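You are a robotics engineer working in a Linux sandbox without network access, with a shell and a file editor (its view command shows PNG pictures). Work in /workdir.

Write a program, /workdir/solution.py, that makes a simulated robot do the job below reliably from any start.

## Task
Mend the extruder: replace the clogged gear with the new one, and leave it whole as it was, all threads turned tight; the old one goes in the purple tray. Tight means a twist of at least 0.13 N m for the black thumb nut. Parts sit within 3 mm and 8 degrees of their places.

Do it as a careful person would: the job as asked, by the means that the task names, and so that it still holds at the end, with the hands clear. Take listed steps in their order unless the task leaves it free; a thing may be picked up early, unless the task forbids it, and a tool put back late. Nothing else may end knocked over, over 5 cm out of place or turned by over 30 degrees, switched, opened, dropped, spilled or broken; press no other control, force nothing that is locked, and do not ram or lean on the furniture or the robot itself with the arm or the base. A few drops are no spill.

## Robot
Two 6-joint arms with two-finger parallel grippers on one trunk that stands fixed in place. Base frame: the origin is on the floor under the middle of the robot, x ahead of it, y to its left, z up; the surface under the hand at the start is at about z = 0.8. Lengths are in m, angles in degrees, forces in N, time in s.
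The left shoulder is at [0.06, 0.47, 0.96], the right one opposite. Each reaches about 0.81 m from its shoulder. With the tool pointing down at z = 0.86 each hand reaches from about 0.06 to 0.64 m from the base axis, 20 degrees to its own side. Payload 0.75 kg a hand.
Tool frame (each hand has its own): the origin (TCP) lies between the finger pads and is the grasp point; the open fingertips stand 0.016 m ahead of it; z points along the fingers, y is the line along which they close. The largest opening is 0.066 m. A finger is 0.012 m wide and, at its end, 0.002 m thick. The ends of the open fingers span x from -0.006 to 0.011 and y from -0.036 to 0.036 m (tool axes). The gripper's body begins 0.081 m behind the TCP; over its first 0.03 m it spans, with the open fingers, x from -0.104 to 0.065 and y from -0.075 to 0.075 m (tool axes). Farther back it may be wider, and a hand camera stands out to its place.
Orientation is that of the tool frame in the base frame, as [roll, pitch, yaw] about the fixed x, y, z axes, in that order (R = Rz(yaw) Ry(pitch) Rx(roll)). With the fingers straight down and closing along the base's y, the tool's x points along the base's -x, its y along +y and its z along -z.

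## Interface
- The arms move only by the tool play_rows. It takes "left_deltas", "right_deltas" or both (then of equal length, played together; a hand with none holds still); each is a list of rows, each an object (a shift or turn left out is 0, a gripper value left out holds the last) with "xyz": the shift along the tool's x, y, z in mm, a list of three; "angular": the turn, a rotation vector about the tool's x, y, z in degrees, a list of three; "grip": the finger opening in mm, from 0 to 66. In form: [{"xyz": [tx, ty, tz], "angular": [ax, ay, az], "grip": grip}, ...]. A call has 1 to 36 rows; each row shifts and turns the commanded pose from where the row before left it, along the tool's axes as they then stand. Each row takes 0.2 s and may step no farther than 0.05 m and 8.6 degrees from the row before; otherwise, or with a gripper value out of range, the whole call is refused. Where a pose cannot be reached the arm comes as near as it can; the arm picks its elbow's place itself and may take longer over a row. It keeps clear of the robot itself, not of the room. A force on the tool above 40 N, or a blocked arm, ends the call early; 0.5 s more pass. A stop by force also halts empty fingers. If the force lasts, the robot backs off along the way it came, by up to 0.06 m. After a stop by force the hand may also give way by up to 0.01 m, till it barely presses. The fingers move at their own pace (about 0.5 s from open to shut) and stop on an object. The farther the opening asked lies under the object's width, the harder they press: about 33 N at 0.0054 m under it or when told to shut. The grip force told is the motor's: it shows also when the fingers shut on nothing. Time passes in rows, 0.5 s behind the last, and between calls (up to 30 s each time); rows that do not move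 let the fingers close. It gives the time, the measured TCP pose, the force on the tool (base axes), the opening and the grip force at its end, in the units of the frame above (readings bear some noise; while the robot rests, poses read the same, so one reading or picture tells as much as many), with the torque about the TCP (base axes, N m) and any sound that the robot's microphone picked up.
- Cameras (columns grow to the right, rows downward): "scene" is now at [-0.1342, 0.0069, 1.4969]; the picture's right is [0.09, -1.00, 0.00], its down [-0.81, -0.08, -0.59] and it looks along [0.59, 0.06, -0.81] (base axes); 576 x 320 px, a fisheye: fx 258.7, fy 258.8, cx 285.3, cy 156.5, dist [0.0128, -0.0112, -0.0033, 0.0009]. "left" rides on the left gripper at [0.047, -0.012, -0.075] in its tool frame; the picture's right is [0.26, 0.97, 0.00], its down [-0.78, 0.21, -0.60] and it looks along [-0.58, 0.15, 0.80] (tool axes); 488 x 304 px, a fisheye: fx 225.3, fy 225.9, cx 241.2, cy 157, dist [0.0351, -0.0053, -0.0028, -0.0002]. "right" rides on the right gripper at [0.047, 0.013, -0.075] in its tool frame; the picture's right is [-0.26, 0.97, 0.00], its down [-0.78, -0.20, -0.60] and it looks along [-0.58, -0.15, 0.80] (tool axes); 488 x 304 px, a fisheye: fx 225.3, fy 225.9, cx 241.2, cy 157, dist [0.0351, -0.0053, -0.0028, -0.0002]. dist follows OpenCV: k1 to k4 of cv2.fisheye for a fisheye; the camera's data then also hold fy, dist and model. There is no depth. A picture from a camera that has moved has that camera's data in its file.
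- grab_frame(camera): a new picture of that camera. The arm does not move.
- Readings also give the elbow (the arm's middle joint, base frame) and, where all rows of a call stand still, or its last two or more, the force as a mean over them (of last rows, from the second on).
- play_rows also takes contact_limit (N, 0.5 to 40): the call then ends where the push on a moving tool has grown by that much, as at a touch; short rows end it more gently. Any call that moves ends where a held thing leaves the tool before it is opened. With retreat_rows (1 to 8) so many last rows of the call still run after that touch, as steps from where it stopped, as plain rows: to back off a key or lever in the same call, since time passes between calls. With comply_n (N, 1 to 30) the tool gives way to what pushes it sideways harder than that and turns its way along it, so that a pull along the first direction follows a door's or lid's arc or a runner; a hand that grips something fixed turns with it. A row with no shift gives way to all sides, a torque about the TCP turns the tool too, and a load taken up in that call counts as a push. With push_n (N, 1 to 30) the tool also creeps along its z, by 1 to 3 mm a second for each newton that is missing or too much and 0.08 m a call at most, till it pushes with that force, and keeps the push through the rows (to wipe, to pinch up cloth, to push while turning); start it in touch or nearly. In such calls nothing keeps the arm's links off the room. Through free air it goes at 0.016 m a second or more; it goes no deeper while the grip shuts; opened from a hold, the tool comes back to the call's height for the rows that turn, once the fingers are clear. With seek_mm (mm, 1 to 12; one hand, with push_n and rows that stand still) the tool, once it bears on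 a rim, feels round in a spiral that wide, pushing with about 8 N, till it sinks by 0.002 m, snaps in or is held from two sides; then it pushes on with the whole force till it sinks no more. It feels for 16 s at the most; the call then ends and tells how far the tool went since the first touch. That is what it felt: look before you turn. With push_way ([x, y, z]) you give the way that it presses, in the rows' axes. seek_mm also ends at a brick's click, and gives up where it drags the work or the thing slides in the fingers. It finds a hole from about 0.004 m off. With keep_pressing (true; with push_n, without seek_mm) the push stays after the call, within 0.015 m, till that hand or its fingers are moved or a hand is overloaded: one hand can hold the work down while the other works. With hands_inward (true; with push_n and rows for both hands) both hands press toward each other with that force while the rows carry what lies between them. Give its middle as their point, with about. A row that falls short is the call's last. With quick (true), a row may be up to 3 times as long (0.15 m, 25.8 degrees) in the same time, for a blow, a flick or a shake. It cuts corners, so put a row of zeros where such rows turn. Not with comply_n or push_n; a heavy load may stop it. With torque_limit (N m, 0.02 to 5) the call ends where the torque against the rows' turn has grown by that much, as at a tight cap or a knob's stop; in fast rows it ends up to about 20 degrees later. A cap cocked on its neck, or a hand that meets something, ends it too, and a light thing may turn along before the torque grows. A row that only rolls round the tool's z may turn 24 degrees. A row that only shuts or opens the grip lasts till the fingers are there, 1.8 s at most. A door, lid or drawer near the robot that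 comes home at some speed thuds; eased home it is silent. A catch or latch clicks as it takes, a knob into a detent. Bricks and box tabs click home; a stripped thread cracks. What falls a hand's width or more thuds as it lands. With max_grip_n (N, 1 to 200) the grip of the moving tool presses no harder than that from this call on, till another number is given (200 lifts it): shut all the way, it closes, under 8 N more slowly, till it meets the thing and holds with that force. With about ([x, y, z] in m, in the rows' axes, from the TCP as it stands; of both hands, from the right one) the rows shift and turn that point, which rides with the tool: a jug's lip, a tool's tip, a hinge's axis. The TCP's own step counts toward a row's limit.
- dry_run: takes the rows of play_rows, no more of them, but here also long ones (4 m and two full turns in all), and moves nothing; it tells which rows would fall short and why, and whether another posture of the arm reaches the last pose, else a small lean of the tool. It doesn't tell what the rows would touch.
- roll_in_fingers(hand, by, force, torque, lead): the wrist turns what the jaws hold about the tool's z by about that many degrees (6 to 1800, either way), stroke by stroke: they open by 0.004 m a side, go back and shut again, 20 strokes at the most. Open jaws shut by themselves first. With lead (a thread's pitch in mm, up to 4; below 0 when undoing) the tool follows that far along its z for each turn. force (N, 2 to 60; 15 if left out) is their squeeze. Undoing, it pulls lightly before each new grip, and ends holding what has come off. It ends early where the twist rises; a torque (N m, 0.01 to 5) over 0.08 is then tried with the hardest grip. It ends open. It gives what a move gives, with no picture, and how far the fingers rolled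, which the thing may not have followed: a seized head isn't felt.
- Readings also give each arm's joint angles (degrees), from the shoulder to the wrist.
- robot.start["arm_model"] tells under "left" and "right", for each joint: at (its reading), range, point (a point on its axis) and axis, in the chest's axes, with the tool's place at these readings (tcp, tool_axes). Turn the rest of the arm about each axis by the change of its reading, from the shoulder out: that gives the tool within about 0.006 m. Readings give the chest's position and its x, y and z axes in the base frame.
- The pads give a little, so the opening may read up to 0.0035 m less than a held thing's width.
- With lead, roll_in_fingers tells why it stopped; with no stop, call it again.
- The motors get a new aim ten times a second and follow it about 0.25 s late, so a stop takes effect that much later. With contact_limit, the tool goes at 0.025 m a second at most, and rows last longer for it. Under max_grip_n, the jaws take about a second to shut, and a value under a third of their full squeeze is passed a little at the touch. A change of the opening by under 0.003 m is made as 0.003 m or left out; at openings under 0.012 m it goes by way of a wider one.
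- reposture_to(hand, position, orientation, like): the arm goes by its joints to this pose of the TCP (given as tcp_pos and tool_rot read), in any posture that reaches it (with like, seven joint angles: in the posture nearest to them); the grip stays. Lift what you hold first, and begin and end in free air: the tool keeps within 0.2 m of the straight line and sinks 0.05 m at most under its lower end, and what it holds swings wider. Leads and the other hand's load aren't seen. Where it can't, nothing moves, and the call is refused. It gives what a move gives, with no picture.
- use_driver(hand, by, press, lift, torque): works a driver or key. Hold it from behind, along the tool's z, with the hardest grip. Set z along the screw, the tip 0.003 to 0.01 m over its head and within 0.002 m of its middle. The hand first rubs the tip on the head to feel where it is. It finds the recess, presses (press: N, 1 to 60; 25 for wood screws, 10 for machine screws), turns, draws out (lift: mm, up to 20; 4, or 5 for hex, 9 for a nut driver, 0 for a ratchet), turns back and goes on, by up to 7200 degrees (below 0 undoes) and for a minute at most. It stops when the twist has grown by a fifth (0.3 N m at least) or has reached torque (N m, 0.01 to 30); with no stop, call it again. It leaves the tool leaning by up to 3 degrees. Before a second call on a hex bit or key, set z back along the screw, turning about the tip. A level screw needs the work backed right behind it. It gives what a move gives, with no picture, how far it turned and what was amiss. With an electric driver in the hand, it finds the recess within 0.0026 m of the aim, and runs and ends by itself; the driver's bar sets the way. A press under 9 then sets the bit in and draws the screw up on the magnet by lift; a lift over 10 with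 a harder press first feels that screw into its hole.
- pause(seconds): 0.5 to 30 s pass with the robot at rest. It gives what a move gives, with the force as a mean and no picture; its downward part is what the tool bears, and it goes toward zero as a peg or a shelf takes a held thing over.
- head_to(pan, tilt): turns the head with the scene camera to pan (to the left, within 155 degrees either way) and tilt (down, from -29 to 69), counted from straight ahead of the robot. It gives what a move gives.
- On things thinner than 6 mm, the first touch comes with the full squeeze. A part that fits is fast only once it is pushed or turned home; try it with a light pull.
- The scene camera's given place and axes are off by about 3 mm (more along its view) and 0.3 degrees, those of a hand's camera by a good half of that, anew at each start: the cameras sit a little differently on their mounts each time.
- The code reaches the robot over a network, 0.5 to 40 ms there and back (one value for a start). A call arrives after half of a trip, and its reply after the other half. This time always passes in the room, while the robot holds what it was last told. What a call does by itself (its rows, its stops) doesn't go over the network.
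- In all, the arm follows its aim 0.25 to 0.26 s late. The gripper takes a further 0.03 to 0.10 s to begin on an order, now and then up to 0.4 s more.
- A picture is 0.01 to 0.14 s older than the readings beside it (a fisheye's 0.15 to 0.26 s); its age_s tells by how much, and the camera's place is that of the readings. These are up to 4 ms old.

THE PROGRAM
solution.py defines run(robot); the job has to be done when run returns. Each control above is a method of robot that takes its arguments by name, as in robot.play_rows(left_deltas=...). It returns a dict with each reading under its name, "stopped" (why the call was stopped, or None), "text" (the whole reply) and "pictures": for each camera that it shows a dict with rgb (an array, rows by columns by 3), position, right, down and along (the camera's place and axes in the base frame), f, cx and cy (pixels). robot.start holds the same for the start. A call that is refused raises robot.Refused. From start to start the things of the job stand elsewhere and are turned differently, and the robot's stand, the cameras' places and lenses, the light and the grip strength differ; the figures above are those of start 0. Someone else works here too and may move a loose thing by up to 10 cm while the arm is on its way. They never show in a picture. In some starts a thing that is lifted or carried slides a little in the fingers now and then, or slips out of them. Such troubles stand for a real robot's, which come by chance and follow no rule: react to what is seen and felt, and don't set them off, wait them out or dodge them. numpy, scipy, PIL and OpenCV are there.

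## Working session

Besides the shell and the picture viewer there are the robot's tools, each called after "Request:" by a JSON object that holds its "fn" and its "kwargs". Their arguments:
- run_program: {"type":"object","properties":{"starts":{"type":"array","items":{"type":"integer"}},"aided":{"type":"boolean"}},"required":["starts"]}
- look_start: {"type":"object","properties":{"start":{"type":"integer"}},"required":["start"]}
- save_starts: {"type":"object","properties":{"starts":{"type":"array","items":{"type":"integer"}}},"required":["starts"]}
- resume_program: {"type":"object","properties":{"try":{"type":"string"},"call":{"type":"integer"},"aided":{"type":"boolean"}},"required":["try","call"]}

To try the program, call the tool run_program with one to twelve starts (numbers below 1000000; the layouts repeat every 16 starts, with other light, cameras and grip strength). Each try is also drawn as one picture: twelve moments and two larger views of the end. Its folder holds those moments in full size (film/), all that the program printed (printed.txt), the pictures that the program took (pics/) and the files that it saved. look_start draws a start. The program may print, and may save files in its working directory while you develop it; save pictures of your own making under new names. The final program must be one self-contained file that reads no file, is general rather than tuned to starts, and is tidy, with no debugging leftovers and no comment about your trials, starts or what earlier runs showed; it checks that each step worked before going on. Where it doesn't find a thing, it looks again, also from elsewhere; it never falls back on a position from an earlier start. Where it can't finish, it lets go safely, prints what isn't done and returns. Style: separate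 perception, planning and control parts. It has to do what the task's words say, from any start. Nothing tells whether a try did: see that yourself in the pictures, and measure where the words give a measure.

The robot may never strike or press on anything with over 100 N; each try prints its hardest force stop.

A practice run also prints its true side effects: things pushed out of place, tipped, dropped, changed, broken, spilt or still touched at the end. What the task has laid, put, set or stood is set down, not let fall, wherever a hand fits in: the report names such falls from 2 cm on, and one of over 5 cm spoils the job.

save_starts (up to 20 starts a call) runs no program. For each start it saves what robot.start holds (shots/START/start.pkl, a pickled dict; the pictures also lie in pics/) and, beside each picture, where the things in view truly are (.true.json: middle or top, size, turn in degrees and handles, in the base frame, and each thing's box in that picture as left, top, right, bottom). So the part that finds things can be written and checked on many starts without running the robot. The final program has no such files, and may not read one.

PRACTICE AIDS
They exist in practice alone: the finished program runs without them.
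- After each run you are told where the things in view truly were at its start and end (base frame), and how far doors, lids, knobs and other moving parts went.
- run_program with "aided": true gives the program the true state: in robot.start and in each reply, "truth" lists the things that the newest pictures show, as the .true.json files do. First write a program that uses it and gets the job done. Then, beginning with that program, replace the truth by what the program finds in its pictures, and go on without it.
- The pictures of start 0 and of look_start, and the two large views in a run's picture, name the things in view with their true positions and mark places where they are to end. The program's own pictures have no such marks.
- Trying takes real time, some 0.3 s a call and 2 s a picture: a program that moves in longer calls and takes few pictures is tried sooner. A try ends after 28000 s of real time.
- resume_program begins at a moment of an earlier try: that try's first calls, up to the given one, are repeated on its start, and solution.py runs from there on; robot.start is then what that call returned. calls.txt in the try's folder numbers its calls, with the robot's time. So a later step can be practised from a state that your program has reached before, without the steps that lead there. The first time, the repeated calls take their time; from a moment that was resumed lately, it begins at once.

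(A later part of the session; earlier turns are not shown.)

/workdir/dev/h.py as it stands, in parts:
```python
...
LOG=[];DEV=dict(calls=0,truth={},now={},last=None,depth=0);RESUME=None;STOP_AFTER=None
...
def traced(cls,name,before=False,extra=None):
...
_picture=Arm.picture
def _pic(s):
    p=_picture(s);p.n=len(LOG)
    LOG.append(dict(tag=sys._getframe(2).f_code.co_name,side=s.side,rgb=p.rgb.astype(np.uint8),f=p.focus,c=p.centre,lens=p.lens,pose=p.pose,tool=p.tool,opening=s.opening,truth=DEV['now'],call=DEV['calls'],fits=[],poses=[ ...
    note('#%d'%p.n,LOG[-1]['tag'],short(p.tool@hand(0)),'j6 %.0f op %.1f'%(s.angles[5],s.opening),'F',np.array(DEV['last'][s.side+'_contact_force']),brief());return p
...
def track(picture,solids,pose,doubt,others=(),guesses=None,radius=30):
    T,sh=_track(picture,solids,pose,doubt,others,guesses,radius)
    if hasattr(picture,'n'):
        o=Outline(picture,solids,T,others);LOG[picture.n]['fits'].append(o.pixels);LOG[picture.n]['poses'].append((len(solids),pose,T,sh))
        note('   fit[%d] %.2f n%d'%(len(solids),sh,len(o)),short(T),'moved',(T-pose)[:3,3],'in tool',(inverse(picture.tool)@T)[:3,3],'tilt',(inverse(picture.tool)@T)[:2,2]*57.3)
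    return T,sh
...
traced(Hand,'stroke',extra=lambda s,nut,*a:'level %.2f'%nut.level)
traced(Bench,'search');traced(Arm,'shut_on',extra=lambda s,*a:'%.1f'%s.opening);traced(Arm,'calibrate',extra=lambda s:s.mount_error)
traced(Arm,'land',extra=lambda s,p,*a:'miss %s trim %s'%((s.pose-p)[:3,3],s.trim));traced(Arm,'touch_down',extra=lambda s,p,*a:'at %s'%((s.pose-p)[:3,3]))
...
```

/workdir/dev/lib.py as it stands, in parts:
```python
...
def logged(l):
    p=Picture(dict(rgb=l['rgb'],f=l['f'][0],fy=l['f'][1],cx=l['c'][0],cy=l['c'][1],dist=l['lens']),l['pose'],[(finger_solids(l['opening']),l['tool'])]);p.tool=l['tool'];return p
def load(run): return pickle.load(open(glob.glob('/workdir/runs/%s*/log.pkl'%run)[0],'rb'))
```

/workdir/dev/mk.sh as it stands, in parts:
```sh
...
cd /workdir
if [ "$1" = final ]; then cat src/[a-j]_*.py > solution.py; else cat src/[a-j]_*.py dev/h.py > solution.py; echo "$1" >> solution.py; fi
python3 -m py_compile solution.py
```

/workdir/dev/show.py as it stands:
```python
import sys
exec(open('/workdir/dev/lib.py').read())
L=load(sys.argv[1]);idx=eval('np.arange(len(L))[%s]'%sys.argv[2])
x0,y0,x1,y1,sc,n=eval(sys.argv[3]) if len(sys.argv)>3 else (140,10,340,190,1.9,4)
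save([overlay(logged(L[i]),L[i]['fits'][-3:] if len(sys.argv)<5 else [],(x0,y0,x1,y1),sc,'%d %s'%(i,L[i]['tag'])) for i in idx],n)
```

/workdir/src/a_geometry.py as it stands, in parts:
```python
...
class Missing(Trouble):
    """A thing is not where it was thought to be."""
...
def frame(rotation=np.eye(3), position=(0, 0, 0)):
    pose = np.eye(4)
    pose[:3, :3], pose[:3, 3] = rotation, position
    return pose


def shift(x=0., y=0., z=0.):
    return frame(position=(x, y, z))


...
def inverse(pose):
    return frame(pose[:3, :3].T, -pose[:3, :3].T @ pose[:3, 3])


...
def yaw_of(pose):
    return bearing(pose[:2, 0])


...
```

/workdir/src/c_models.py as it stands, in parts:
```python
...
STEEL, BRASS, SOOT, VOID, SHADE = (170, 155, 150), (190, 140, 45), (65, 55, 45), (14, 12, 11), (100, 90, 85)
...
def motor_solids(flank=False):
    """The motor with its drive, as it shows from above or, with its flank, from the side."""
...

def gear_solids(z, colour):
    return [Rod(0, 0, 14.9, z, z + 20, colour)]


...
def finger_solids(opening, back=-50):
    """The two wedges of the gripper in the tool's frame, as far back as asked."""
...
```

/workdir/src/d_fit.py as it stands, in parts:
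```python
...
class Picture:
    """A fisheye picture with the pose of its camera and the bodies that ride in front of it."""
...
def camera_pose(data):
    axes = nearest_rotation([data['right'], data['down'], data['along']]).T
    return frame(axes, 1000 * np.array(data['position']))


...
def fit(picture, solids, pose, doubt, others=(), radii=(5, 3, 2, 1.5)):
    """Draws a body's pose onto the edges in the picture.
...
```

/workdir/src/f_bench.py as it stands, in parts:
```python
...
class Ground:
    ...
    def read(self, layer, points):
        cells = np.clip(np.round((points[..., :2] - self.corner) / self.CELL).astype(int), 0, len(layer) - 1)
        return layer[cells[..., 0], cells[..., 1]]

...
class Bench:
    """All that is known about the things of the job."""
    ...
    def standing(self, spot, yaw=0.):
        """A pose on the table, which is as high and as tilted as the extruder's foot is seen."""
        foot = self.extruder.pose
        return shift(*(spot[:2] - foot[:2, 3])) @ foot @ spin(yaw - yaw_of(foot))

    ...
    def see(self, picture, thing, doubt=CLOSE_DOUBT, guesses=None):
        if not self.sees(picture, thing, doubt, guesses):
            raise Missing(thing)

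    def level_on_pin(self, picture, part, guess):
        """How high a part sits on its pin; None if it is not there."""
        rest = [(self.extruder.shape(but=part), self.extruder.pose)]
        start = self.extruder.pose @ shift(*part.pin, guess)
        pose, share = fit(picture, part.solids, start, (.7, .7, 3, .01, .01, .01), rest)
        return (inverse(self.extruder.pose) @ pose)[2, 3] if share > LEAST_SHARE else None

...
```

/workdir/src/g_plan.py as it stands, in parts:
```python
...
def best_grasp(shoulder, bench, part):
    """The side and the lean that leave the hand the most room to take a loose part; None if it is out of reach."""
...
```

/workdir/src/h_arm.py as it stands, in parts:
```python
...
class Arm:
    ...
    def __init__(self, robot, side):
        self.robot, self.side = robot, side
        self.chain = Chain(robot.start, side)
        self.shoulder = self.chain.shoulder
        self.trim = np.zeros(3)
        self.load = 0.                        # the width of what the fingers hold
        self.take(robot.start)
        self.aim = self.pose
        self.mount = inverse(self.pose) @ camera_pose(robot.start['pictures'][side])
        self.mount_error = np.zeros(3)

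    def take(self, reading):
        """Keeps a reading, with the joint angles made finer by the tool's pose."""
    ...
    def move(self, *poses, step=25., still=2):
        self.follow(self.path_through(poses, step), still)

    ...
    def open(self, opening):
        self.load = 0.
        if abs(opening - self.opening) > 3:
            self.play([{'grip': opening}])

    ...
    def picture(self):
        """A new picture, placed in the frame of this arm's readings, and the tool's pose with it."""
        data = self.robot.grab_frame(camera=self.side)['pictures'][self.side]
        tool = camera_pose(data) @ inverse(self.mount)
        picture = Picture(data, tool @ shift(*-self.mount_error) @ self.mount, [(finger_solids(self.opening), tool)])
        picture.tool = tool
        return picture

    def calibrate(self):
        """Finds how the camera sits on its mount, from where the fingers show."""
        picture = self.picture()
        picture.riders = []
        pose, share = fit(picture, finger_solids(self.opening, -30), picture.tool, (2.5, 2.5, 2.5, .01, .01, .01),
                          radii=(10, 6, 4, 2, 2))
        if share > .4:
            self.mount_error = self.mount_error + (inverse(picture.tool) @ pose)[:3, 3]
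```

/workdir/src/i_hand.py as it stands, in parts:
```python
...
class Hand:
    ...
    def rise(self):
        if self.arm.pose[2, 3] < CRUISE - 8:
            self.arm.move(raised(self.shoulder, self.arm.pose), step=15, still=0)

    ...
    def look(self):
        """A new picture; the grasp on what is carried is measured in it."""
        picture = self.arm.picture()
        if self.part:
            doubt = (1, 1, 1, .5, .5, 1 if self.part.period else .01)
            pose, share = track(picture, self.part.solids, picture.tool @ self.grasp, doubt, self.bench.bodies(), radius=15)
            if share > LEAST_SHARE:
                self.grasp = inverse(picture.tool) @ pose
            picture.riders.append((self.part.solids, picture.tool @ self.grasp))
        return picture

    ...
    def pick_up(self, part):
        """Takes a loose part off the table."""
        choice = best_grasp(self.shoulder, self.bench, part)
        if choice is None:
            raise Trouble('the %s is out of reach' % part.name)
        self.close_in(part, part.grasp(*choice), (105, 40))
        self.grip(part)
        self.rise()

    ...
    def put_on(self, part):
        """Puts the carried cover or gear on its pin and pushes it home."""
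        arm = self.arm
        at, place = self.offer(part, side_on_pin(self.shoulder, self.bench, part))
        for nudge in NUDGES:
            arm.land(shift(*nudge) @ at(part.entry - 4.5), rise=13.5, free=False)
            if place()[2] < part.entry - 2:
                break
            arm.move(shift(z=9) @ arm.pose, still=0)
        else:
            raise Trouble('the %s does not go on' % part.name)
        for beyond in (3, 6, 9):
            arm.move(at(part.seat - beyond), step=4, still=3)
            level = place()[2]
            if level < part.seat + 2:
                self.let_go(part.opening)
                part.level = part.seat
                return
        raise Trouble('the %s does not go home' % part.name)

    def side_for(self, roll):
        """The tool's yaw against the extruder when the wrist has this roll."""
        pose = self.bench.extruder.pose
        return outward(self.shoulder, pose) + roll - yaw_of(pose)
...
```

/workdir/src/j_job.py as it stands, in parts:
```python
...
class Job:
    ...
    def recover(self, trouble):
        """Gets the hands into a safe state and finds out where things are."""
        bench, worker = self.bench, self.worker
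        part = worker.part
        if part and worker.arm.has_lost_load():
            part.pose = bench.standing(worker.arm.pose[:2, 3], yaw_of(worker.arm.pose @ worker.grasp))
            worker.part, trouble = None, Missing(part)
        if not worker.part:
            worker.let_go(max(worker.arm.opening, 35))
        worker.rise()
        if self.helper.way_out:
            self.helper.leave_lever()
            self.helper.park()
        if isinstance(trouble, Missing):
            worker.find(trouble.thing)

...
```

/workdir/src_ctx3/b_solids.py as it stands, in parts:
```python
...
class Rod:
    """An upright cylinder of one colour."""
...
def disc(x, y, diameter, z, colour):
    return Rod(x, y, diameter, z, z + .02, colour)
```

```bash
cd /workdir; grep -n "STEP\|RECOVER\|!!" runs/026_start7/trace.txt | cut -c1-200; echo; awk '/STEP 7/,/RECOVER/' runs/026_start7/trace.txt | cut -c1-230 | head -70
```

```text
1:[0 0]  === STEP 0 survey
10:[10 15]  === STEP 1 bring_near
14:[12 18]  === STEP 2 remove first nut
75:[108 141]  === STEP 3 remove second nut
136:[206 272]  === STEP 4 remove cover
156:[228 298]  === STEP 5 discard
181:[253 332]  === STEP 6 refit new gear
253:[320 408]  === STEP 7 refit cover
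301:[360 452]  === STEP 8 screw_on first nut
306:[365 459]  !!! RECOVER the first nut is not where it was
335:[377 476]  !!! RECOVER the first nut is not where it was
343:[384 483]  !!! RECOVER the first nut is not where it was

[320 408]  === STEP 7 refit cover
[320 408]  > pick_up cover
[320 408]   > close_in cover <2.5 0.0 18.5 y-0.0 t0.0,0.0> (105 40)
[325 415]    #57 close_in <313.7 25.7 921.9 y-163.5 t-1.3,0.5> j6 -103 op 55.4 F [-2.6  5.1 -0.4] extmot(336,157,39) y36 t0 newgea(337,157,54) y6 t0 extcov(323,25,4) y26 t0 blanut(321,273,6) y156 t0 clogea(342,-131,14) y-103 t0
[325 415]       fit[3] 1.00 n101 <321.6 19.2 800.8 y17.0 t-1.1,1.4> moved [ 0.7 -1.2  0. ] in tool [  3.5   6.8 121.3] tilt [ 0.4 -0.8]
[327 417]    #58 close_in <318.2 20.4 861.3 y-163.0 t-1.8,1.2> j6 -102 op 55.4 F [ 0.1 -0.9  1.7] extmot(336,157,39) y36 t0 newgea(337,157,54) y6 t0 extcov(323,25,4) y26 t0
[327 417]       fit[3] 0.75 n140 <321.5 20.9 800.5 y16.9 t-1.4,1.1> moved [-0.1  1.7 -0.3] in tool [ 1.8 -1.4 60.9] tilt [0.4 0.2]
[329 420]     land <318.6 20.6 818.9 y16.9 t1.4,-1.1>  miss [0.3 0.  0.1] trim [-1.5 -0.1 -1.5]
[330 420]    #59 close_in <316.7 21.2 818.9 y-162.9 t-1.9,1.2> j6 -102 op 55.4 F [ 0.  -0.4  1.1] extmot(336,157,39) y36 t0 newgea(337,157,54) y6 t0 extcov(323,25,4) y26 t0 clogea(342,-131,14) y-103 t0
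[330 420]       fit[3] 0.94 n194 <320.1 21.3 800.1 y16.9 t-1.5,0.9> moved [-1.4  0.3 -0.4] in tool [ 2.8  0.4 18.9] tilt [0.3 0.4]
[332 423]     land <317.2 20.8 818.6 y16.9 t1.5,-0.9>  miss [ 0.1 -0.2  0.2] trim [-1.6  0.  -1.6]
[333 423]    #60 close_in <315.5 21.3 818.8 y-162.6 t-2.1,0.8> j6 -101 op 55.4 F [-0.2  0.   1. ] extmot(336,157,39) y36 t0 newgea(337,157,54) y6 t0 extcov(323,25,4) y26 t0 clogea(342,-131,14) y-103 t0
[333 423]       fit[3] 0.95 n194 <320.4 21.3 800.4 y16.9 t-1.6,0.7> moved [ 0.3 -0.   0.3] in tool [ 4.   1.1 18.6] tilt [0.5 0.2]
[334 424]    shut_on 41.20  41.2
[335 427]  > put_on cover
[335 427]   > offer cover 180
[337 429]    #61 place <327.4 162.8 923.8 y-151.8 t-3.0,-0.1> j6 -101 op 41.2 F [ 2.3 -2.8 -0.2] extmot(336,157,39) y36 t0 newgea(337,157,54) y6 t0 extcov(333,168,109) y37 t1 blanut(321,273,6) y156 t0 blanut(451,202,6) y131 t0 clo
[337 429]       fit[3] 0.90 n139 <331.6 164.9 905.9 y28.0 t-2.5,-0.2> moved [1.  0.8 0.4] in tool [ 3.8 -0.2 18.1] tilt [0.4 0.3]
[337 429]       fit[13] 0.97 n73 <330.6 160.8 801.4 y27.4 t-2.1,0.4> moved [-3.2  0.4  1.5] in tool [ -4.    0.5 122.4] tilt [ 1.1 -0. ]
[339 432]     land <323.5 159.5 901.2 y27.6 t2.6,-0.5>  miss [-0.2  0.6  1.4] trim [-1.4 -0.5 -2.7]
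[340 432]    #62 place <321.3 160.5 902.5 y-152.3 t-3.1,0.5> j6 -101 op 41.2 F [ 0.5 -0.1  2. ] extmot(336,157,39) y36 t0 newgea(337,157,54) y6 t0 extcov(327,166,88) y37 t1 blanut(321,273,6) y156 t0 blanut(451,202,6) y131 t0 cloge
[340 432]       fit[3] 0.86 n140 <325.7 162.4 884.6 y27.5 t-2.5,0.3> moved [0.  0.  0.1] in tool [ 3.9 -0.3 18. ] tilt [0.5 0.5]
[340 432]       fit[13] 0.97 n104 <330.6 159.4 801.0 y27.4 t-2.0,0.4> moved [ 0.1 -1.4 -0.3] in tool [  3.2   1.9 101.8] tilt [1.  0.7]
[342 435]     land <323.7 158.1 900.9 y27.5 t2.6,-0.6>  miss [-0.2  0.7 -0.6] trim [-1.3 -1.  -2.2]
[343 435]    #63 place <321.7 159.3 900.4 y-152.3 t-3.0,0.5> j6 -101 op 41.2 F [ 0.1 -0.8  1.3] extmot(336,157,39) y36 t0 newgea(337,157,54) y6 t0 extcov(328,165,85) y37 t1 blanut(321,273,6) y156 t0 blanut(451,202,6) y131 t0 cloge
[343 435]       fit[3] 0.88 n140 <325.9 161.1 882.5 y27.4 t-2.2,0.3> moved [-0. -0. -0.] in tool [ 3.9 -0.3 18.1] tilt [0.6 0.6]
[343 435]       fit[13] 0.97 n106 <330.7 159.5 801.0 y27.4 t-1.9,0.3> moved [ 0.1  0.  -0. ] in tool [ 3.9  0.8 99.7] tilt [0.9 0.7]
[345 438]     land <323.9 158.1 900.9 y27.7 t2.7,-0.6>  miss [-0.3  0.1  0.3] trim [-1.1 -1.1 -2.5]
[346 438]    #64 place <321.7 158.9 901.4 y-152.3 t-3.1,0.7> j6 -101 op 41.2 F [0.7 0.1 1.3] extmot(336,157,39) y36 t0 newgea(337,157,54) y6 t0 extcov(328,164,86) y37 t1 blanut(321,273,6) y156 t0 blanut(451,202,6) y131 t0 clogea(3
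[346 438]       fit[3] 0.89 n140 <325.9 160.7 883.5 y27.5 t-2.4,0.4> moved [-0.  0.  0.] in tool [ 3.9 -0.3 18.1] tilt [0.5 0.6]
[346 438]       fit[13] 0.97 n110 <330.6 159.8 801.0 y27.3 t-1.8,0.4> moved [-0.1  0.3 -0. ] in tool [  4.1  -0.3 100.7] tilt [1.  0.9]
[348 441]     land <324.0 158.5 900.9 y27.5 t2.5,-0.7>  miss [-0.5 -0.3 -0.1] trim [-0.7 -0.8 -2.4]
[349 441]    #65 place <321.5 158.9 901.3 y-152.2 t-3.1,0.7> j6 -101 op 41.2 F [0.7 0.5 0.9] extmot(336,157,39) y36 t0 newgea(337,157,54) y6 t0 extcov(328,164,86) y37 t1 blanut(321,273,6) y156 t0 blanut(451,202,6) y131 t0 clogea(3
[349 441]       fit[3] 0.86 n148 <325.7 160.7 883.5 y27.6 t-2.4,0.3> moved [0. 0. 0.] in tool [ 3.9 -0.3 18. ] tilt [0.5 0.7]
[349 441]       fit[13] 0.96 n111 <330.5 159.8 801.1 y27.4 t-1.7,0.4> moved [-0.1  0.   0.1] in tool [  4.2  -0.2 100.6] tilt [1.1 0.9]
[349 441]   < offer = ( ) 
[351 444]    land <324.2 158.4 892.4 y27.6 t2.5,-0.7>  miss [ 0.7 -0.7  4.3] trim [-1.2 -0.3 -2.4]
[352 444]   #66 place <322.9 158.2 897.0 y-152.2 t-3.1,0.9> j6 -101 op 41.2 F [ 0.6  1.6 12.2] extmot(336,157,39) y36 t0 newgea(337,157,54) y6 t0 extcov(329,164,82) y37 t1 blanut(321,273,6) y156 t0 blanut(451,202,6) y131 t0 clogea
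[352 444]      fit[3] 0.91 n146 <327.3 160.0 879.2 y27.6 t-2.4,0.4> moved [0.  0.  0.1] in tool [ 3.9 -0.3 18. ] tilt [0.4 0.8]
[352 444]      fit[13] 0.98 n107 <330.8 159.8 801.2 y27.3 t-1.7,0.3> moved [0.3 0.  0.1] in tool [ 3.7 -1.5 96.1] tilt [1.1 1.2]
[355 448]    land <324.6 158.4 892.5 y27.4 t2.4,-0.8>  miss [0.8 0.3 0.4] trim [-1.8 -0.5 -2.4]
[356 448]   #67 place <323.5 159.1 893.1 y-152.7 t-3.2,1.1> j6 -101 op 41.2 F [ 1.4 -0.2  1.3] extmot(336,157,39) y36 t0 newgea(337,157,54) y6 t0 extcov(329,165,78) y36 t1 blanut(321,273,6) y156 t0 blanut(451,202,6) y131 t0 clogea
[356 448]      fit[3] 0.93 n152 <327.9 160.8 875.2 y27.2 t-2.6,0.5> moved [-0. -0. -0.] in tool [ 3.9 -0.3 18. ] tilt [0.3 0.8]
[356 448]      fit[13] 0.98 n102 <330.6 159.9 801.2 y27.2 t-1.6,0.4> moved [-0.3  0.1 -0. ] in tool [ 2.9 -1.4 92.1] tilt [1.  1.3]
[358 450]   #68 place <324.3 159.4 884.2 y-152.8 t-3.0,1.0> j6 -102 op 41.2 F [ 0.2 -0.3  4.4] extmot(336,157,39) y36 t0 newgea(337,157,54) y6 t0 extcov(330,165,69) y36 t1 blanut(321,273,6) y156 t0 blanut(451,202,6) y131 t0 clogea
[358 450]      fit[3] 0.91 n127 <328.7 161.2 866.5 y27.2 t-2.6,0.5> moved [0.1 0.1 0.2] in tool [ 4.  -0.3 17.9] tilt [0.1 0.7]
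[358 450]      fit[13] 0.98 n97 <330.1 160.1 800.9 y27.1 t-1.6,0.4> moved [-0.4  0.2 -0.3] in tool [ 2.2 -1.3 83.5] tilt [1.  1.2]
[360 452]  === done; next ck8 at call 360
[360 452]  === STEP 8 screw_on first nut
[360 452]  > pick_up first nut
[360 452]   > close_in first nut <0.7 -0.0 20.5 y150.3 t0.0,0.0> (105 40)
[365 459]    #69 close_in <447.1 201.3 925.0 y-34.3 t-0.5,-0.0> j6 1 op 41.2 F [-3.4  2.   0. ] extmot(335,159,39) y36 t0 newgea(336,159,54) y6 t0 extcov(445,206,110) y155 t2 blanut(321,273,6) y156 t0 blanut(451,202,6) y131 t0
[365 459]       fit[3] 0.27 n48 <450.1 180.8 800.6 y-5.0 t-1.1,0.4> moved [ -1.1 -17.8   0.2] in tool [-13.1 -16.  124.4] tilt [0.8 0.1]
[365 459]  !!! RECOVER the first nut is not where it was
```

```bash
cd /workdir; awk '/STEP 7/,0' runs/026_start0/trace.txt | cut -c1-260 | head -50
```

```text
[291 370]  === STEP 7 refit cover
[291 370]  > pick_up cover
[291 370]   > close_in cover <2.5 0.0 18.5 y-90.0 t0.0,0.0> (105 40)
[296 376]    #49 close_in <495.8 320.5 926.1 y-31.2 t2.6,-1.3> j6 -12 op 55.6 F [-0.4 -0.1  1. ] extmot(406,144,39) y-146 t0 newgea(411,137,54) y-36 t0 extcov(490,323,4) y-120 t0 blanut(420,242,6) y-15 t0
[296 376]       fit[3] 0.97 n101 <484.0 328.3 802.4 y-121.5 t2.5,-1.8> moved [-3.6  2.   0.8] in tool [  7.8   1.1 124.3] tilt [-0.2 -0.4]
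[298 378]    #50 close_in <487.8 323.3 862.3 y-31.6 t2.7,-1.4> j6 -12 op 55.6 F [1.4 0.1 1. ] extmot(406,144,39) y-146 t0 newgea(411,137,54) y-36 t0 extcov(490,323,4) y-120 t0 blanut(420,242,6) y-15 t0 clogea(456,-24,14) y-94 t0
[298 378]       fit[3] 0.80 n140 <486.9 326.8 801.8 y-121.7 t2.5,-1.8> moved [ 2.9 -1.6 -0.6] in tool [-0.6  2.7 60.6] tilt [-0.1 -0.4]
[300 381]     land <489.9 324.9 820.1 y148.3 t-2.5,1.8>  miss [-2.   0.8 -1.1] trim [-0.2  1.9 -0. ]
[301 381]    #51 close_in <488.0 325.6 819.1 y-31.7 t2.8,-1.4> j6 -13 op 55.6 F [ 0.9 -0.2  1.4] extmot(406,144,39) y-146 t0 extcov(490,323,4) y-120 t0 blanut(510,213,6) y-15 t0 blanut(420,242,6) y-15 t0
[301 381]       fit[3] 0.97 n182 <489.3 325.9 801.0 y-121.6 t2.7,-1.7> moved [ 2.4 -0.9 -0.8] in tool [-2.  1. 18.] tilt [-0.  -0.3]
[303 384]     land <492.3 324.0 819.3 y148.4 t-2.7,1.7>  miss [-0.  -0.3  0.6] trim [-0.2  2.2 -0.5]
[304 384]    #52 close_in <492.0 323.6 819.8 y-31.8 t2.5,-1.3> j6 -13 op 55.6 F [-0.2  0.7  1.8] extmot(406,144,39) y-146 t0 extcov(490,323,4) y-120 t0 blanut(510,213,6) y-15 t0 blanut(420,242,6) y-15 t0
[304 384]       fit[3] 0.98 n189 <489.0 325.9 801.3 y-121.6 t2.7,-1.6> moved [-0.3  0.1  0.4] in tool [ 2.8  0.5 18.7] tilt [-0.3 -0.2]
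[305 385]    shut_on 41.20  41.1
[306 387]  > put_on cover
[306 387]   > offer cover 90
[308 390]    #53 place <414.0 137.4 926.7 y-57.8 t1.6,-1.6> j6 -15 op 41.1 F [-1.1  1.2  0.9] extmot(406,144,39) y-146 t0 newgea(411,137,54) y-36 t0 extcov(410,133,106) y-147 t1 blanut(510,213,6) y-15 t0 blanut(420,242,6) y-15 t0 clogea(456,-24,14) y-94 t0
[308 390]       fit[3] 0.96 n142 <411.6 140.4 904.4 y-147.9 t2.0,-2.2> moved [-0.2 -0.1 -3.6] in tool [ 2.9 -0.2 22.4] tilt [-0.8 -0. ]
[308 390]       fit[13] 0.87 n138 <409.9 147.8 801.9 y-146.8 t1.4,-1.8> moved [-1.6  2.6  0.4] in tool [  6.2   3.1 125.1] tilt [-0.1 -0.3]
[309 392]    !! stopped in row 1 (left hand): the held thing left the tool; the commanded pose is now the measured one [] clock: 391.6|left_tcp_pos: [0.4164, 0.1453, 0.9152]|left_tool_rot: [-179.8, -1.7, 123.4]|left_contact_force: [-0.9, 1.0, 0.0]|left_ft_torq
[309 392]  !!! RECOVER the left arm was stopped: stopped in row 1 (left hand): the held thing left the tool; the commanded pose is now the measured one
[310 392]  !!! RECOVER the left hand lost what it held
[311 393]  !!! RECOVER the left hand lost what it held
```

```bash
cd /workdir; awk '/STEP 1/,/STEP 3/' runs/026_start0/trace.txt | sed 's/extmot.*//' | grep -v "land\|shut_on" | cut -c1-150 | head -48; echo; grep -n "in tool" runs/026_start0/trace.txt | awk '/fit\[(1|3)\]/' | sed 's/<.*moved/ /' | cut -c1-120 | head -50
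```

```text
[11 17]  === STEP 1 bring_near
[13 19]  #3 bring_near <426.1 131.6 936.7 y-43.0 t0.7,-0.4> j6 -0 op 66.0 F [-3.6  3.7 -1.3] 
[13 19]     fit[22] 0.96 n250 <424.5 131.2 801.5 y-175.8 t1.9,-0.7> moved [ 1.4 -2.4  1. ] in tool [ -0.9  -1.1 135.2] tilt [-1.1  0.6]
[13 19]  === done; next ck2 at call 13
[13 19]  === STEP 2 remove first nut
[13 19]  > unscrew first nut
[17 23]   #4 come_to_nut <410.6 110.9 924.4 y166.7 t1.8,-0.5> j6 -148 op 35.0 F [-0.7  0.5  0.3] 
[17 23]      fit[22] 0.76 n227 <425.7 131.7 801.8 y-175.5 t1.9,-1.2> moved [1.2 0.5 0.3] in tool [ 14.  -23.6 122.2] tilt [0.2 0.7]
[26 32]   #5 stroke <413.2 110.4 896.7 y166.8 t1.6,-0.9> j6 -148 op 34.5 F [-3.4  2.5 -0.9] 
[26 32]      fit[22] 0.89 n317 <426.7 130.8 801.8 y-175.3 t1.8,-1.5> moved [ 1.  -0.9 -0.1] in tool [ 11.5 -22.1  94.8] tilt [0.3 0.6]
[26 32]    stroke first nut 55.00 14 = 0.12 level 73.12
[35 46]   #6 stroke <414.4 112.8 895.3 y167.4 t1.7,-1.5> j6 -148 op 34.5 F [-1.2  0.8 -0.8] 
[35 46]      fit[22] 0.90 n314 <424.9 131.5 801.4 y-174.5 t2.0,-1.7> moved [-1.8  0.7 -0.3] in tool [  9.4 -18.8  93.9] tilt [0.3 0.1]
[35 46]    stroke first nut 300.00 7 = 0.83 level 73.79
[44 58]   #7 stroke <414.2 111.1 899.5 y166.6 t1.4,-1.2> j6 -148 op 35.5 F [0.2 0.7 0. ] 
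[44 58]      fit[22] 0.88 n293 <423.8 131.2 801.7 y-173.2 t2.1,-1.8> moved [-1.1 -0.3  0.2] in tool [  7.5 -20.3  98. ] tilt [0.8 0.4]
[44 58]    stroke first nut 300.00 7 = 1.33 level 74.45
[53 71]   #8 stroke <413.1 110.6 897.2 y166.9 t1.6,-1.7> j6 -148 op 35.4 F [ 0.   1.8 -0.5] 
[53 71]      fit[22] 0.92 n278 <422.6 132.7 801.7 y-173.2 t2.1,-1.9> moved [-1.2  1.5  0.1] in tool [  7.4 -21.5  95.8] tilt [0.5 0. ]
[53 71]    stroke first nut 300.00 7 = -0.03 level 75.12
[62 84]   #9 stroke <412.5 112.1 898.4 y166.4 t1.6,-1.7> j6 -148 op 35.5 F [ 0.7 -0.8  0.2] 
[62 84]      fit[22] 0.86 n342 <422.4 132.2 801.9 y-173.5 t2.1,-1.6> moved [-0.2 -0.5  0.2] in tool [  8.1 -19.8  96.8] tilt [ 0.5 -0.2]
[62 84]    stroke first nut 300.00 7 = -0.34 level 75.78
[71 97]   #10 stroke <408.8 112.6 896.1 y166.7 t2.1,-1.4> j6 -148 op 34.5 F [ 0.4  0.8 -0.1] 
[71 97]      fit[22] 0.83 n352 <418.1 131.2 801.8 y-170.7 t2.1,-1.5> moved [-4.3 -1.  -0.1] in tool [  8.6 -18.9  94.3] tilt [0.1 0.2]
[71 97]    stroke first nut 300.00 7 = 2.86 level 76.44
[80 110]   #11 stroke <409.7 109.9 902.2 y166.2 t1.4,-1.1> j6 -148 op 35.5 F [ 0.2 -0.5  0.3] 
[80 110]      fit[22] 0.91 n260 <417.2 131.6 801.9 y-169.3 t2.0,-1.7> moved [-0.9  0.4  0.1] in tool [  5.  -21.6 100.4] tilt [0.7 0.4]
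[80 110]    stroke first nut 300.00 7 = 1.40 level 77.11
[89 122]   #12 stroke <407.3 110.9 900.9 y166.3 t1.7,-1.5> j6 -148 op 35.5 F [0.  0.9 0.4] 
[89 122]      fit[22] 0.91 n273 <416.0 131.5 801.8 y-169.5 t2.1,-2.0> moved [-1.3 -0.1 -0.1] in tool [  7.  -20.2  99.3] tilt [0.5 0.3]
[89 122]    stroke first nut 300.00 7 = -0.23 level 77.50
[89 122]   > close_in first nut <0.7 0.0 20.5 y156.0 t0.0,0.0> ()
[92 125]    #13 close_in <406.3 110.1 899.9 y166.4 t1.7,-1.6> j6 -148 op 35.5 F [ 1.1 -0.7  0.6] 
[92 125]       fit[22] 0.92 n274 <416.2 131.7 801.9 y-169.7 t2.0,-2.2> moved [0.3 0.2 0.1] in tool [  8.  -21.4  98.2] tilt [0.5 0.5]
[96 130]   > draw_off first nut
[99 132]    #14 draw_off <408.7 109.2 908.7 y-43.9 t2.0,-2.1> j6 2 op 18.5 F [ 0.   0.7 -2.5] 
[99 132]       fit[3] 0.97 n51 <407.8 110.2 886.6 y-169.8 t2.0,-2.5> moved [0.1 0.1 0.2] in tool [ 0.3  0.1 22.1] tilt [-0.3 -0.3]
[99 132]       fit[19] 0.96 n220 <415.6 132.0 802.3 y-171.2 t2.1,-2.1> moved [-0.7  0.2  0.4] in tool [  5.5  21.  106.8] tilt [-0.1  0.1]
[99 132]   < draw_off = True 
[99 132]  > put_aside [415.6 132. ]
[99 132]   > set_down <420.9 249.1 824.4 y150.6 t-2.0,1.7> 5
[107 142]     touch_down <420.9 249.1 824.4 y150.6 t-2.0,1.7> 5  at [ 1.9 -1.7 -3.2]
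[111 145]   #15 put_aside <423.1 244.9 857.7 y-29.1 t1.6,-0.7> j6 2 op 34.5 F [-1.2 -0.1 -2.2] 
[111 145]      fit[3] 0.88 n67 <418.9 248.1 799.9 y-155.3 t2.2,-2.0> moved [-3.2  0.1  0.8] in tool [ 3.4  0.9 58. ] tilt [-1.1 -0.8]
[111 145]  === done; next ck3 at call 111
[111 145]  === STEP 3 remove second nut

66:[99 132]       fit[3] 0.97 n51   [0.1 0.1 0.2] in tool [ 0.3  0.1 22.1] tilt [-0.3 -0.3]
73:[111 145]      fit[3] 0.88 n67   [-3.2  0.1  0.8] in tool [ 3.4  0.9 58. ] tilt [-1.1 -0.8]
127:[197 264]       fit[3] 0.98 n51   [-1.7  2.  -0. ] in tool [ 1.9  0.3 20.4] tilt [-0.4 -0.5]
134:[208 276]      fit[3] 0.95 n68   [-2.8  0.4  0.3] in tool [ 3.   0.7 54.5] tilt [ 0.1 -1. ]
150:[221 291]       fit[3] 0.96 n149   [-0.2  0.  -0.2] in tool [ 2.9 -0.2 18.4] tilt [-0.2  0. ]
157:[231 302]      fit[3] 0.79 n150   [-3.2 -0.5  0.5] in tool [ 5.3  2.5 53.3] tilt [-0.4 -1.6]
176:[248 322]       fit[1] 0.71 n32   [-0.2 -0.1 -0.4] in tool [ 1.1 -0.2 30. ] tilt [-0.1  0.3]
182:[252 326]       fit[1] 0.98 n32   [ 0.5 -0.3 -0.5] in tool [ 0.8  0.  30.7] tilt [0.1 0.4]
183:[252 326]       fit[1] 0.69 n104   [ -3.6  10.6 -11.9] in tool [ 33.8   5.5 200.4] tilt [-19.2  -0.2]
191:[261 339]       fit[1] 0.94 n41   [-3.9  8.   0.4] in tool [ 28.2   0.3 129.3] tilt [-7.7  0.3]
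193:[263 341]       fit[1] 0.93 n55   [ 2.5 -2.7 -0.4] in tool [-1.9 -0.7 68.5] tilt [ 0.2 -0.5]
196:[266 344]       fit[1] 0.98 n76   [ 1.3 -1.3  0.6] in tool [-1.3 -0.3 26.6] tilt [0.3 0.1]
199:[269 347]       fit[1] 0.92 n74   [ 0.4 -0.1 -0.6] in tool [ 2.7  1.2 29.6] tilt [-0.   0.1]
204:[274 353]       fit[1] 0.39 n33   [-0.1  0.1 -0. ] in tool [ 2.8 -0.1 29.5] tilt [-0.1  0.1]
208:[277 356]       fit[1] 0.34 n31   [-0.1  0.2  0.1] in tool [ 2.9 -0.1 29.3] tilt [-0.1  0.1]
212:[280 359]       fit[1] 0.32 n31   [-0.  -0.1  0.2] in tool [ 2.6 -0.  29.3] tilt [-0.1  0.1]
217:[283 362]      fit[1] 0.42 n30   [ 0.  -0.1  0.3] in tool [ 2.7  0.  29.2] tilt [-0.1  0.1]
221:[287 366]      fit[1] 0.34 n31   [-0.  -0.3  0.2] in tool [ 2.4  0.  29.2] tilt [-0.1  0.1]
224:[289 369]      fit[1] 0.32 n33   [-0.1 -0.3  0.2] in tool [ 2.4  0.  29.3] tilt [-0.1  0.1]
231:[296 376]       fit[3] 0.97 n101   [-3.6  2.   0.8] in tool [  7.8   1.1 124.3] tilt [-0.2 -0.4]
233:[298 378]       fit[3] 0.80 n140   [ 2.9 -1.6 -0.6] in tool [-0.6  2.7 60.6] tilt [-0.1 -0.4]
236:[301 381]       fit[3] 0.97 n182   [ 2.4 -0.9 -0.8] in tool [-2.  1. 18.] tilt [-0.  -0.3]
239:[304 384]       fit[3] 0.98 n189   [-0.3  0.1  0.4] in tool [ 2.8  0.5 18.7] tilt [-0.3 -0.2]
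244:[308 390]       fit[3] 0.96 n142   [-0.2 -0.1 -3.6] in tool [ 2.9 -0.2 22.4] tilt [-0.8 -0. ]
```

View /workdir/runs/026_start0/film.png

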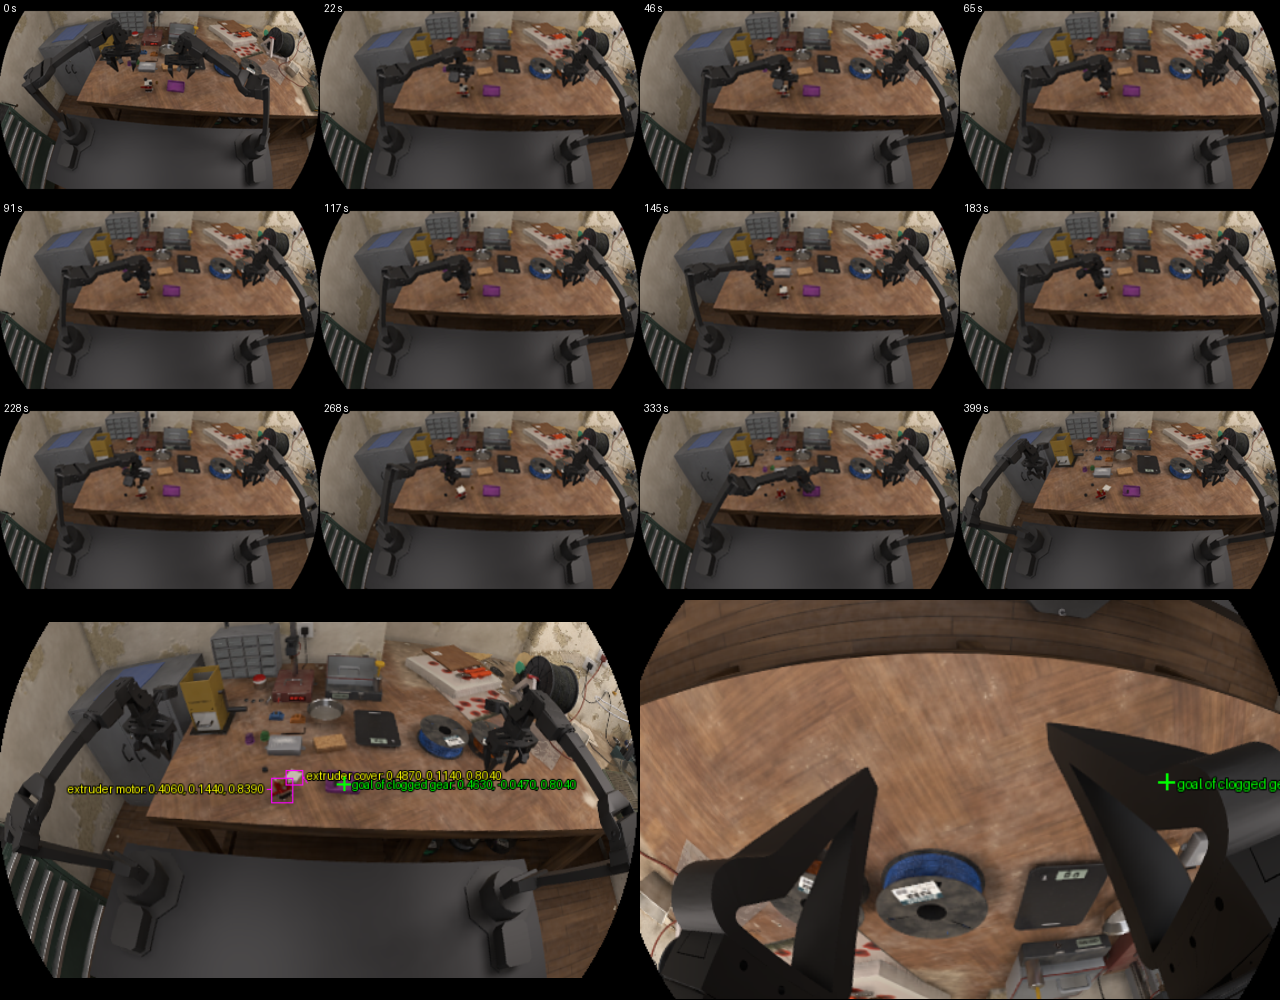

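```bash
cd /workdir; python3 dev/show.py 026_start0 "[14,38,42,43,44,47,52,53]" "150,20,330,190,2.1,4" x; sed -n 198,226p runs/026_start0/trace.txt | sed 's/ext[mc].*newgea/ng/; s/ blanut.*//; s/ extcov.*//' | cut -c1-170
```

```text
[269 347]    #42 close_in <487.8 79.4 829.6 y-42.4 t-0.1,-0.2> j6 0 op 26.4 F [ 0.9 -0.4  1.6] ng(485,76,10) y22 t0
[269 347]       fit[1] 0.92 n74 <486.8 82.1 800.0 y-0.0 t-0.0,-0.1> moved [ 0.4 -0.1 -0.6] in tool [ 2.7  1.2 29.6] tilt [-0.   0.1]
[270 348]    shut_on 13.30  13.6
[271 350]  > put_on new gear
[271 350]   > offer new gear 45
[274 353]    #43 place <413.0 139.9 917.6 y-102.5 t1.5,-1.8> j6 -59 op 13.6 F [ 2.6 -2.1 -0.3] ng(411,136,98) y-37 t3
[274 353]       fit[1] 0.39 n33 <412.7 143.6 888.2 y-60.1 t1.6,-1.9> moved [-0.1  0.1 -0. ] in tool [ 2.8 -0.1 29.5] tilt [-0.1  0.1]
[274 353]       fit[12] 0.71 n216 <410.6 147.0 801.4 y-147.0 t1.1,-1.3> moved [-0.2  1.  -0.5] in tool [  3.4  -0.1 116.4] tilt [ 0.4 -0.6]
[276 356]     land <411.7 142.2 896.8 y78.0 t-1.0,1.2>  miss [-0.5  0.4  0.8] trim [-0.9  1.2 -1.6]
[277 356]    #44 place <410.3 142.1 897.6 y-101.8 t0.6,-1.1> j6 -59 op 13.6 F [ 0.3 -0.5  1.4] ng(409,139,78) y-36 t2
[277 356]       fit[1] 0.34 n31 <410.5 145.5 868.4 y-59.4 t0.7,-1.2> moved [-0.1  0.2  0.1] in tool [ 2.9 -0.1 29.3] tilt [-0.1  0.1]
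[277 356]       fit[12] 0.77 n230 <411.1 145.6 801.3 y-147.1 t1.2,-1.3> moved [ 0.5 -1.3 -0.1] in tool [ 2.   1.4 96.4] tilt [-0.   0.6]
[279 359]     land <412.4 140.9 896.7 y77.9 t-1.1,1.2>  miss [ 0.2  0.2 -1. ] trim [-1.   1.  -0.9]
[280 359]    #45 place <411.7 140.6 895.5 y-102.2 t0.6,-0.9> j6 -59 op 13.6 F [0.8 1.  1.6] ng(410,137,76) y-37 t2
[280 359]       fit[1] 0.32 n31 <412.0 143.6 866.2 y-59.8 t0.7,-1.0> moved [-0.  -0.1  0.2] in tool [ 2.6 -0.  29.3] tilt [-0.1  0.1]
[280 359]       fit[12] 0.73 n238 <411.2 145.9 801.2 y-147.1 t1.2,-1.4> moved [ 0.1  0.2 -0.1] in tool [ 3.8 -0.4 94.3] tilt [-0.4  0.7]
[280 359]   < offer = ( ) 
[282 362]    land <412.4 141.1 888.1 y77.9 t-1.1,1.3>  miss [ 0.2 -1.6  4.1] trim [-1.2  2.3 -0.9]
[283 362]   #46 place <411.9 138.9 892.3 y-102.2 t0.8,-1.0> j6 -59 op 13.6 F [0.1 1.1 9.7] ng(410,135,73) y-37 t2
[283 362]      fit[1] 0.42 n30 <412.1 142.0 863.2 y-59.8 t0.8,-1.1> moved [ 0.  -0.1  0.3] in tool [ 2.7  0.  29.2] tilt [-0.1  0.1]
[283 362]      fit[12] 0.76 n247 <411.5 145.6 801.5 y-147.1 t1.2,-1.5> moved [ 0.3 -0.2  0.3] in tool [ 5.3 -0.3 90.9] tilt [-0.4  0.6]
[286 366]    land <412.8 140.8 888.4 y77.9 t-1.2,1.4>  miss [ 0.6 -0.4  1.2] trim [-1.7  2.6 -0.9]
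[287 366]   #47 place <412.3 139.9 889.8 y-102.1 t0.6,-1.0> j6 -59 op 13.6 F [ 1.3 -0.9  1.4] ng(411,136,70) y-37 t2
[287 366]      fit[1] 0.34 n31 <412.5 142.8 860.6 y-59.7 t0.7,-1.1> moved [-0.  -0.3  0.2] in tool [ 2.4  0.  29.2] tilt [-0.1  0.1]
[287 366]      fit[12] 0.75 n256 <411.1 145.7 801.5 y-147.1 t1.3,-1.5> moved [-0.4  0.  -0. ] in tool [ 4.  -1.2 88.4] tilt [-0.3  0.8]
[289 369]   #48 place <412.7 140.0 873.6 y-102.1 t0.9,-1.3> j6 -59 op 13.6 F [-0.3  1.1  3.6] ng(411,137,54) y-36 t3
[289 369]      fit[1] 0.32 n33 <412.8 143.0 844.4 y-59.7 t1.0,-1.4> moved [-0.1 -0.3  0.2] in tool [ 2.4  0.  29.3] tilt [-0.1  0.1]
[289 369]      fit[12] 0.76 n290 <411.4 145.2 801.5 y-147.1 t1.5,-1.5> moved [ 0.3 -0.4 -0. ] in tool [ 3.5 -0.9 72.2] tilt [-0.1  0.6]
[291 370]  === done; next ck7 at call 291
```

View /workdir/dev/a.png

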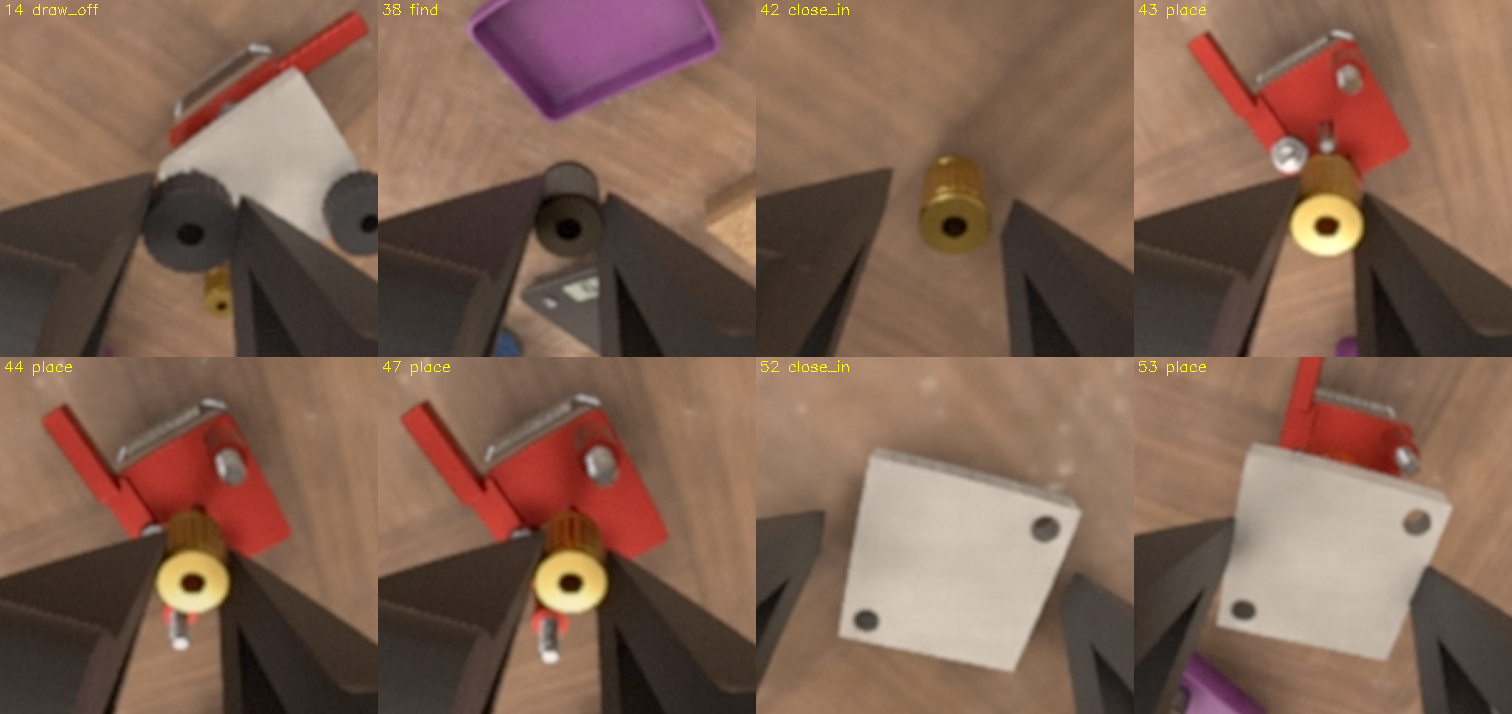

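```bash
cd /workdir; python3 - <<'E'
def sub(p,a,b,n=1):
    p='/workdir/'+p;s=open(p).read();assert a in s,(p,a);open(p,'w').write(s.replace(a,b) if n==0 else s.replace(a,b,n))
sub('src/c_models.py','''def gear_solids(z, colour):
    return [Rod(0, 0, 14.9, z, z + 20, colour)]
''','''def gear_solids(z, colour):
    return [Rod(0, 0, 14.9, z, z + 20, colour), disc(0, 0, 5, z + 20, VOID)]
''')
sub('src/h_arm.py','''        data = self.robot.grab_frame(camera=self.side)['pictures'][self.side]
        tool = camera_pose(data) @ inverse(self.mount)
        picture = Picture(data, tool @ shift(*-self.mount_error) @ self.mount, [(finger_solids(self.opening), tool)])
        picture.tool = tool
        return picture
''','''        reply = self.robot.grab_frame(camera=self.side)
        self.take(reply)
        return Picture(reply['pictures'][self.side], self.pose @ self.mount, [(finger_solids(self.opening), self.pose)])
''')
sub('src/h_arm.py','''"""A new picture, placed in the frame of this arm's readings, and the tool's pose with it."""''','''"""A new picture, placed in the frame of this arm's readings."""''')
sub('src/h_arm.py','''picture.tool, (2.5, 2.5, 2.5, .01, .01, .01),
                          radii=(10, 6, 4, 2, 2))''','''self.pose, (2.5, 2.5, 2.5, .01, .01, .01),
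                          radii=(10, 6, 4, 2, 2))''')
sub('src/h_arm.py','''            self.mount_error = self.mount_error + (inverse(picture.tool) @ pose)[:3, 3]''','''            self.mount = shift(*-(inverse(self.pose) @ pose)[:3, 3]) @ self.mount''')
sub('src/h_arm.py','''        self.mount_error = np.zeros(3)
''','')
sub('src/i_hand.py','picture.tool','self.arm.pose',0)
sub('src/i_hand.py','''doubt = (1, 1, 1, .5, .5, 1 if''','''doubt = (.6, .6, 2, .5, .5, 1 if''')
sub('src/i_hand.py','''                part.level = part.seat
                return
''','''                part.level = part.seat
                arm.move(arm.pose @ shift(z=-30), step=10, still=3)
                picture = self.look()
                self.bench.see(picture, self.bench.extruder)
                self.bench.level_on_pin(picture, part, part.seat)
                return
''')
sub('src/i_hand.py','''        choice = best_grasp(''','''        part.pose = frame(self.bench.standing(part.pose[:2, 3], yaw_of(part.pose))[:3, :3], part.pose[:3, 3])
        choice = best_grasp(''')
sub('src/j_job.py','''            worker.part, trouble = None, Missing(part)
        if not worker.part:
''','''            worker.part, trouble = None, Missing(part)
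        if not worker.part:
            worker.arm.load = 0.
''')
sub('dev/h.py','p=_picture(s);p.n=len(LOG)','p=_picture(s);p.n=len(LOG);p.tool=s.pose')
sub('dev/h.py',"extra=lambda s:s.mount_error)","extra=lambda s:s.mount[:3,3]);traced(Bench,'level_on_pin')")
E
cat > dev/t22.py <<'E'
exec(open('/workdir/dev/lib.py').read())
import json
for run in ('026_start7','026_start0'):
    L=load(run);print(run,len(L))
L=load('026_start0');b=Bench();ims=[]
for col in (BRASS,(150,105,30),(130,90,25)):
  G=gear_solids(0,col);out=[]
  for i in (40,41,42,43,44,47,48):
    p=logged(L[i]);ps=L[i]['poses'];others=[(motor_solids(),ps[1][2])] if i>42 else []
    T,sh=fit(p,G,ps[0][1],(.6,.6,2,.5,.5,.01) if i>42 else (3,3,2,.4,.4,.01),others);out.append('%.2f %s'%(sh,(inverse(p.tool)@T)[:3,3].round(1)))
  print(col,*out)
E
python3 dev/t22.py; grep -o '"[a-z_ ]*":' runs/026_start0/pics/$(ls runs/026_start0/pics | grep json | head -1) | tr '\n' ' '; tail -3 runs/026_start0/calls.txt | cut -c1-200
```

```text
026_start7 80
026_start0 54
(190, 140, 45) 0.95 [-2.  -0.7 68.4] 1.00 [-1.3 -0.2 26.4] 0.88 [ 2.6  1.2 29.6] 0.61 [ 2.7  0.1 28.5] 0.55 [ 2.6  0.2 28.7] 0.51 [ 2.5  0.2 28.8] 0.37 [ 2.6 -0.1 28.9]
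(150, 105, 30) 0.94 [-1.8 -0.8 67.8] 0.93 [-1.2 -0.3 26.4] 0.87 [ 2.8  1.2 29.4] 0.56 [ 2.7  0.1 28.4] 0.54 [ 2.6  0.1 28.6] 0.58 [ 2.7  0.2 28.7] 0.39 [ 2.6 -0.1 28.8]
(130, 90, 25) 0.95 [-1.7 -0.8 67.6] 0.93 [-1.3 -0.3 26.4] 0.84 [ 2.8  1.2 29.4] 0.57 [ 2.7  0.1 28.3] 0.56 [ 2.6  0.1 28.5] 0.62 [ 2.7  0.2 28.6] 0.40 [ 2.7 -0.1 28.8]
"position": "right": "down": "along": "f": "cx": "cy": "fy": "dist": "model": "age_s": 314 395.6 s play_rows
315 398.6 s play_rows
316 399.3 s play_rows
```

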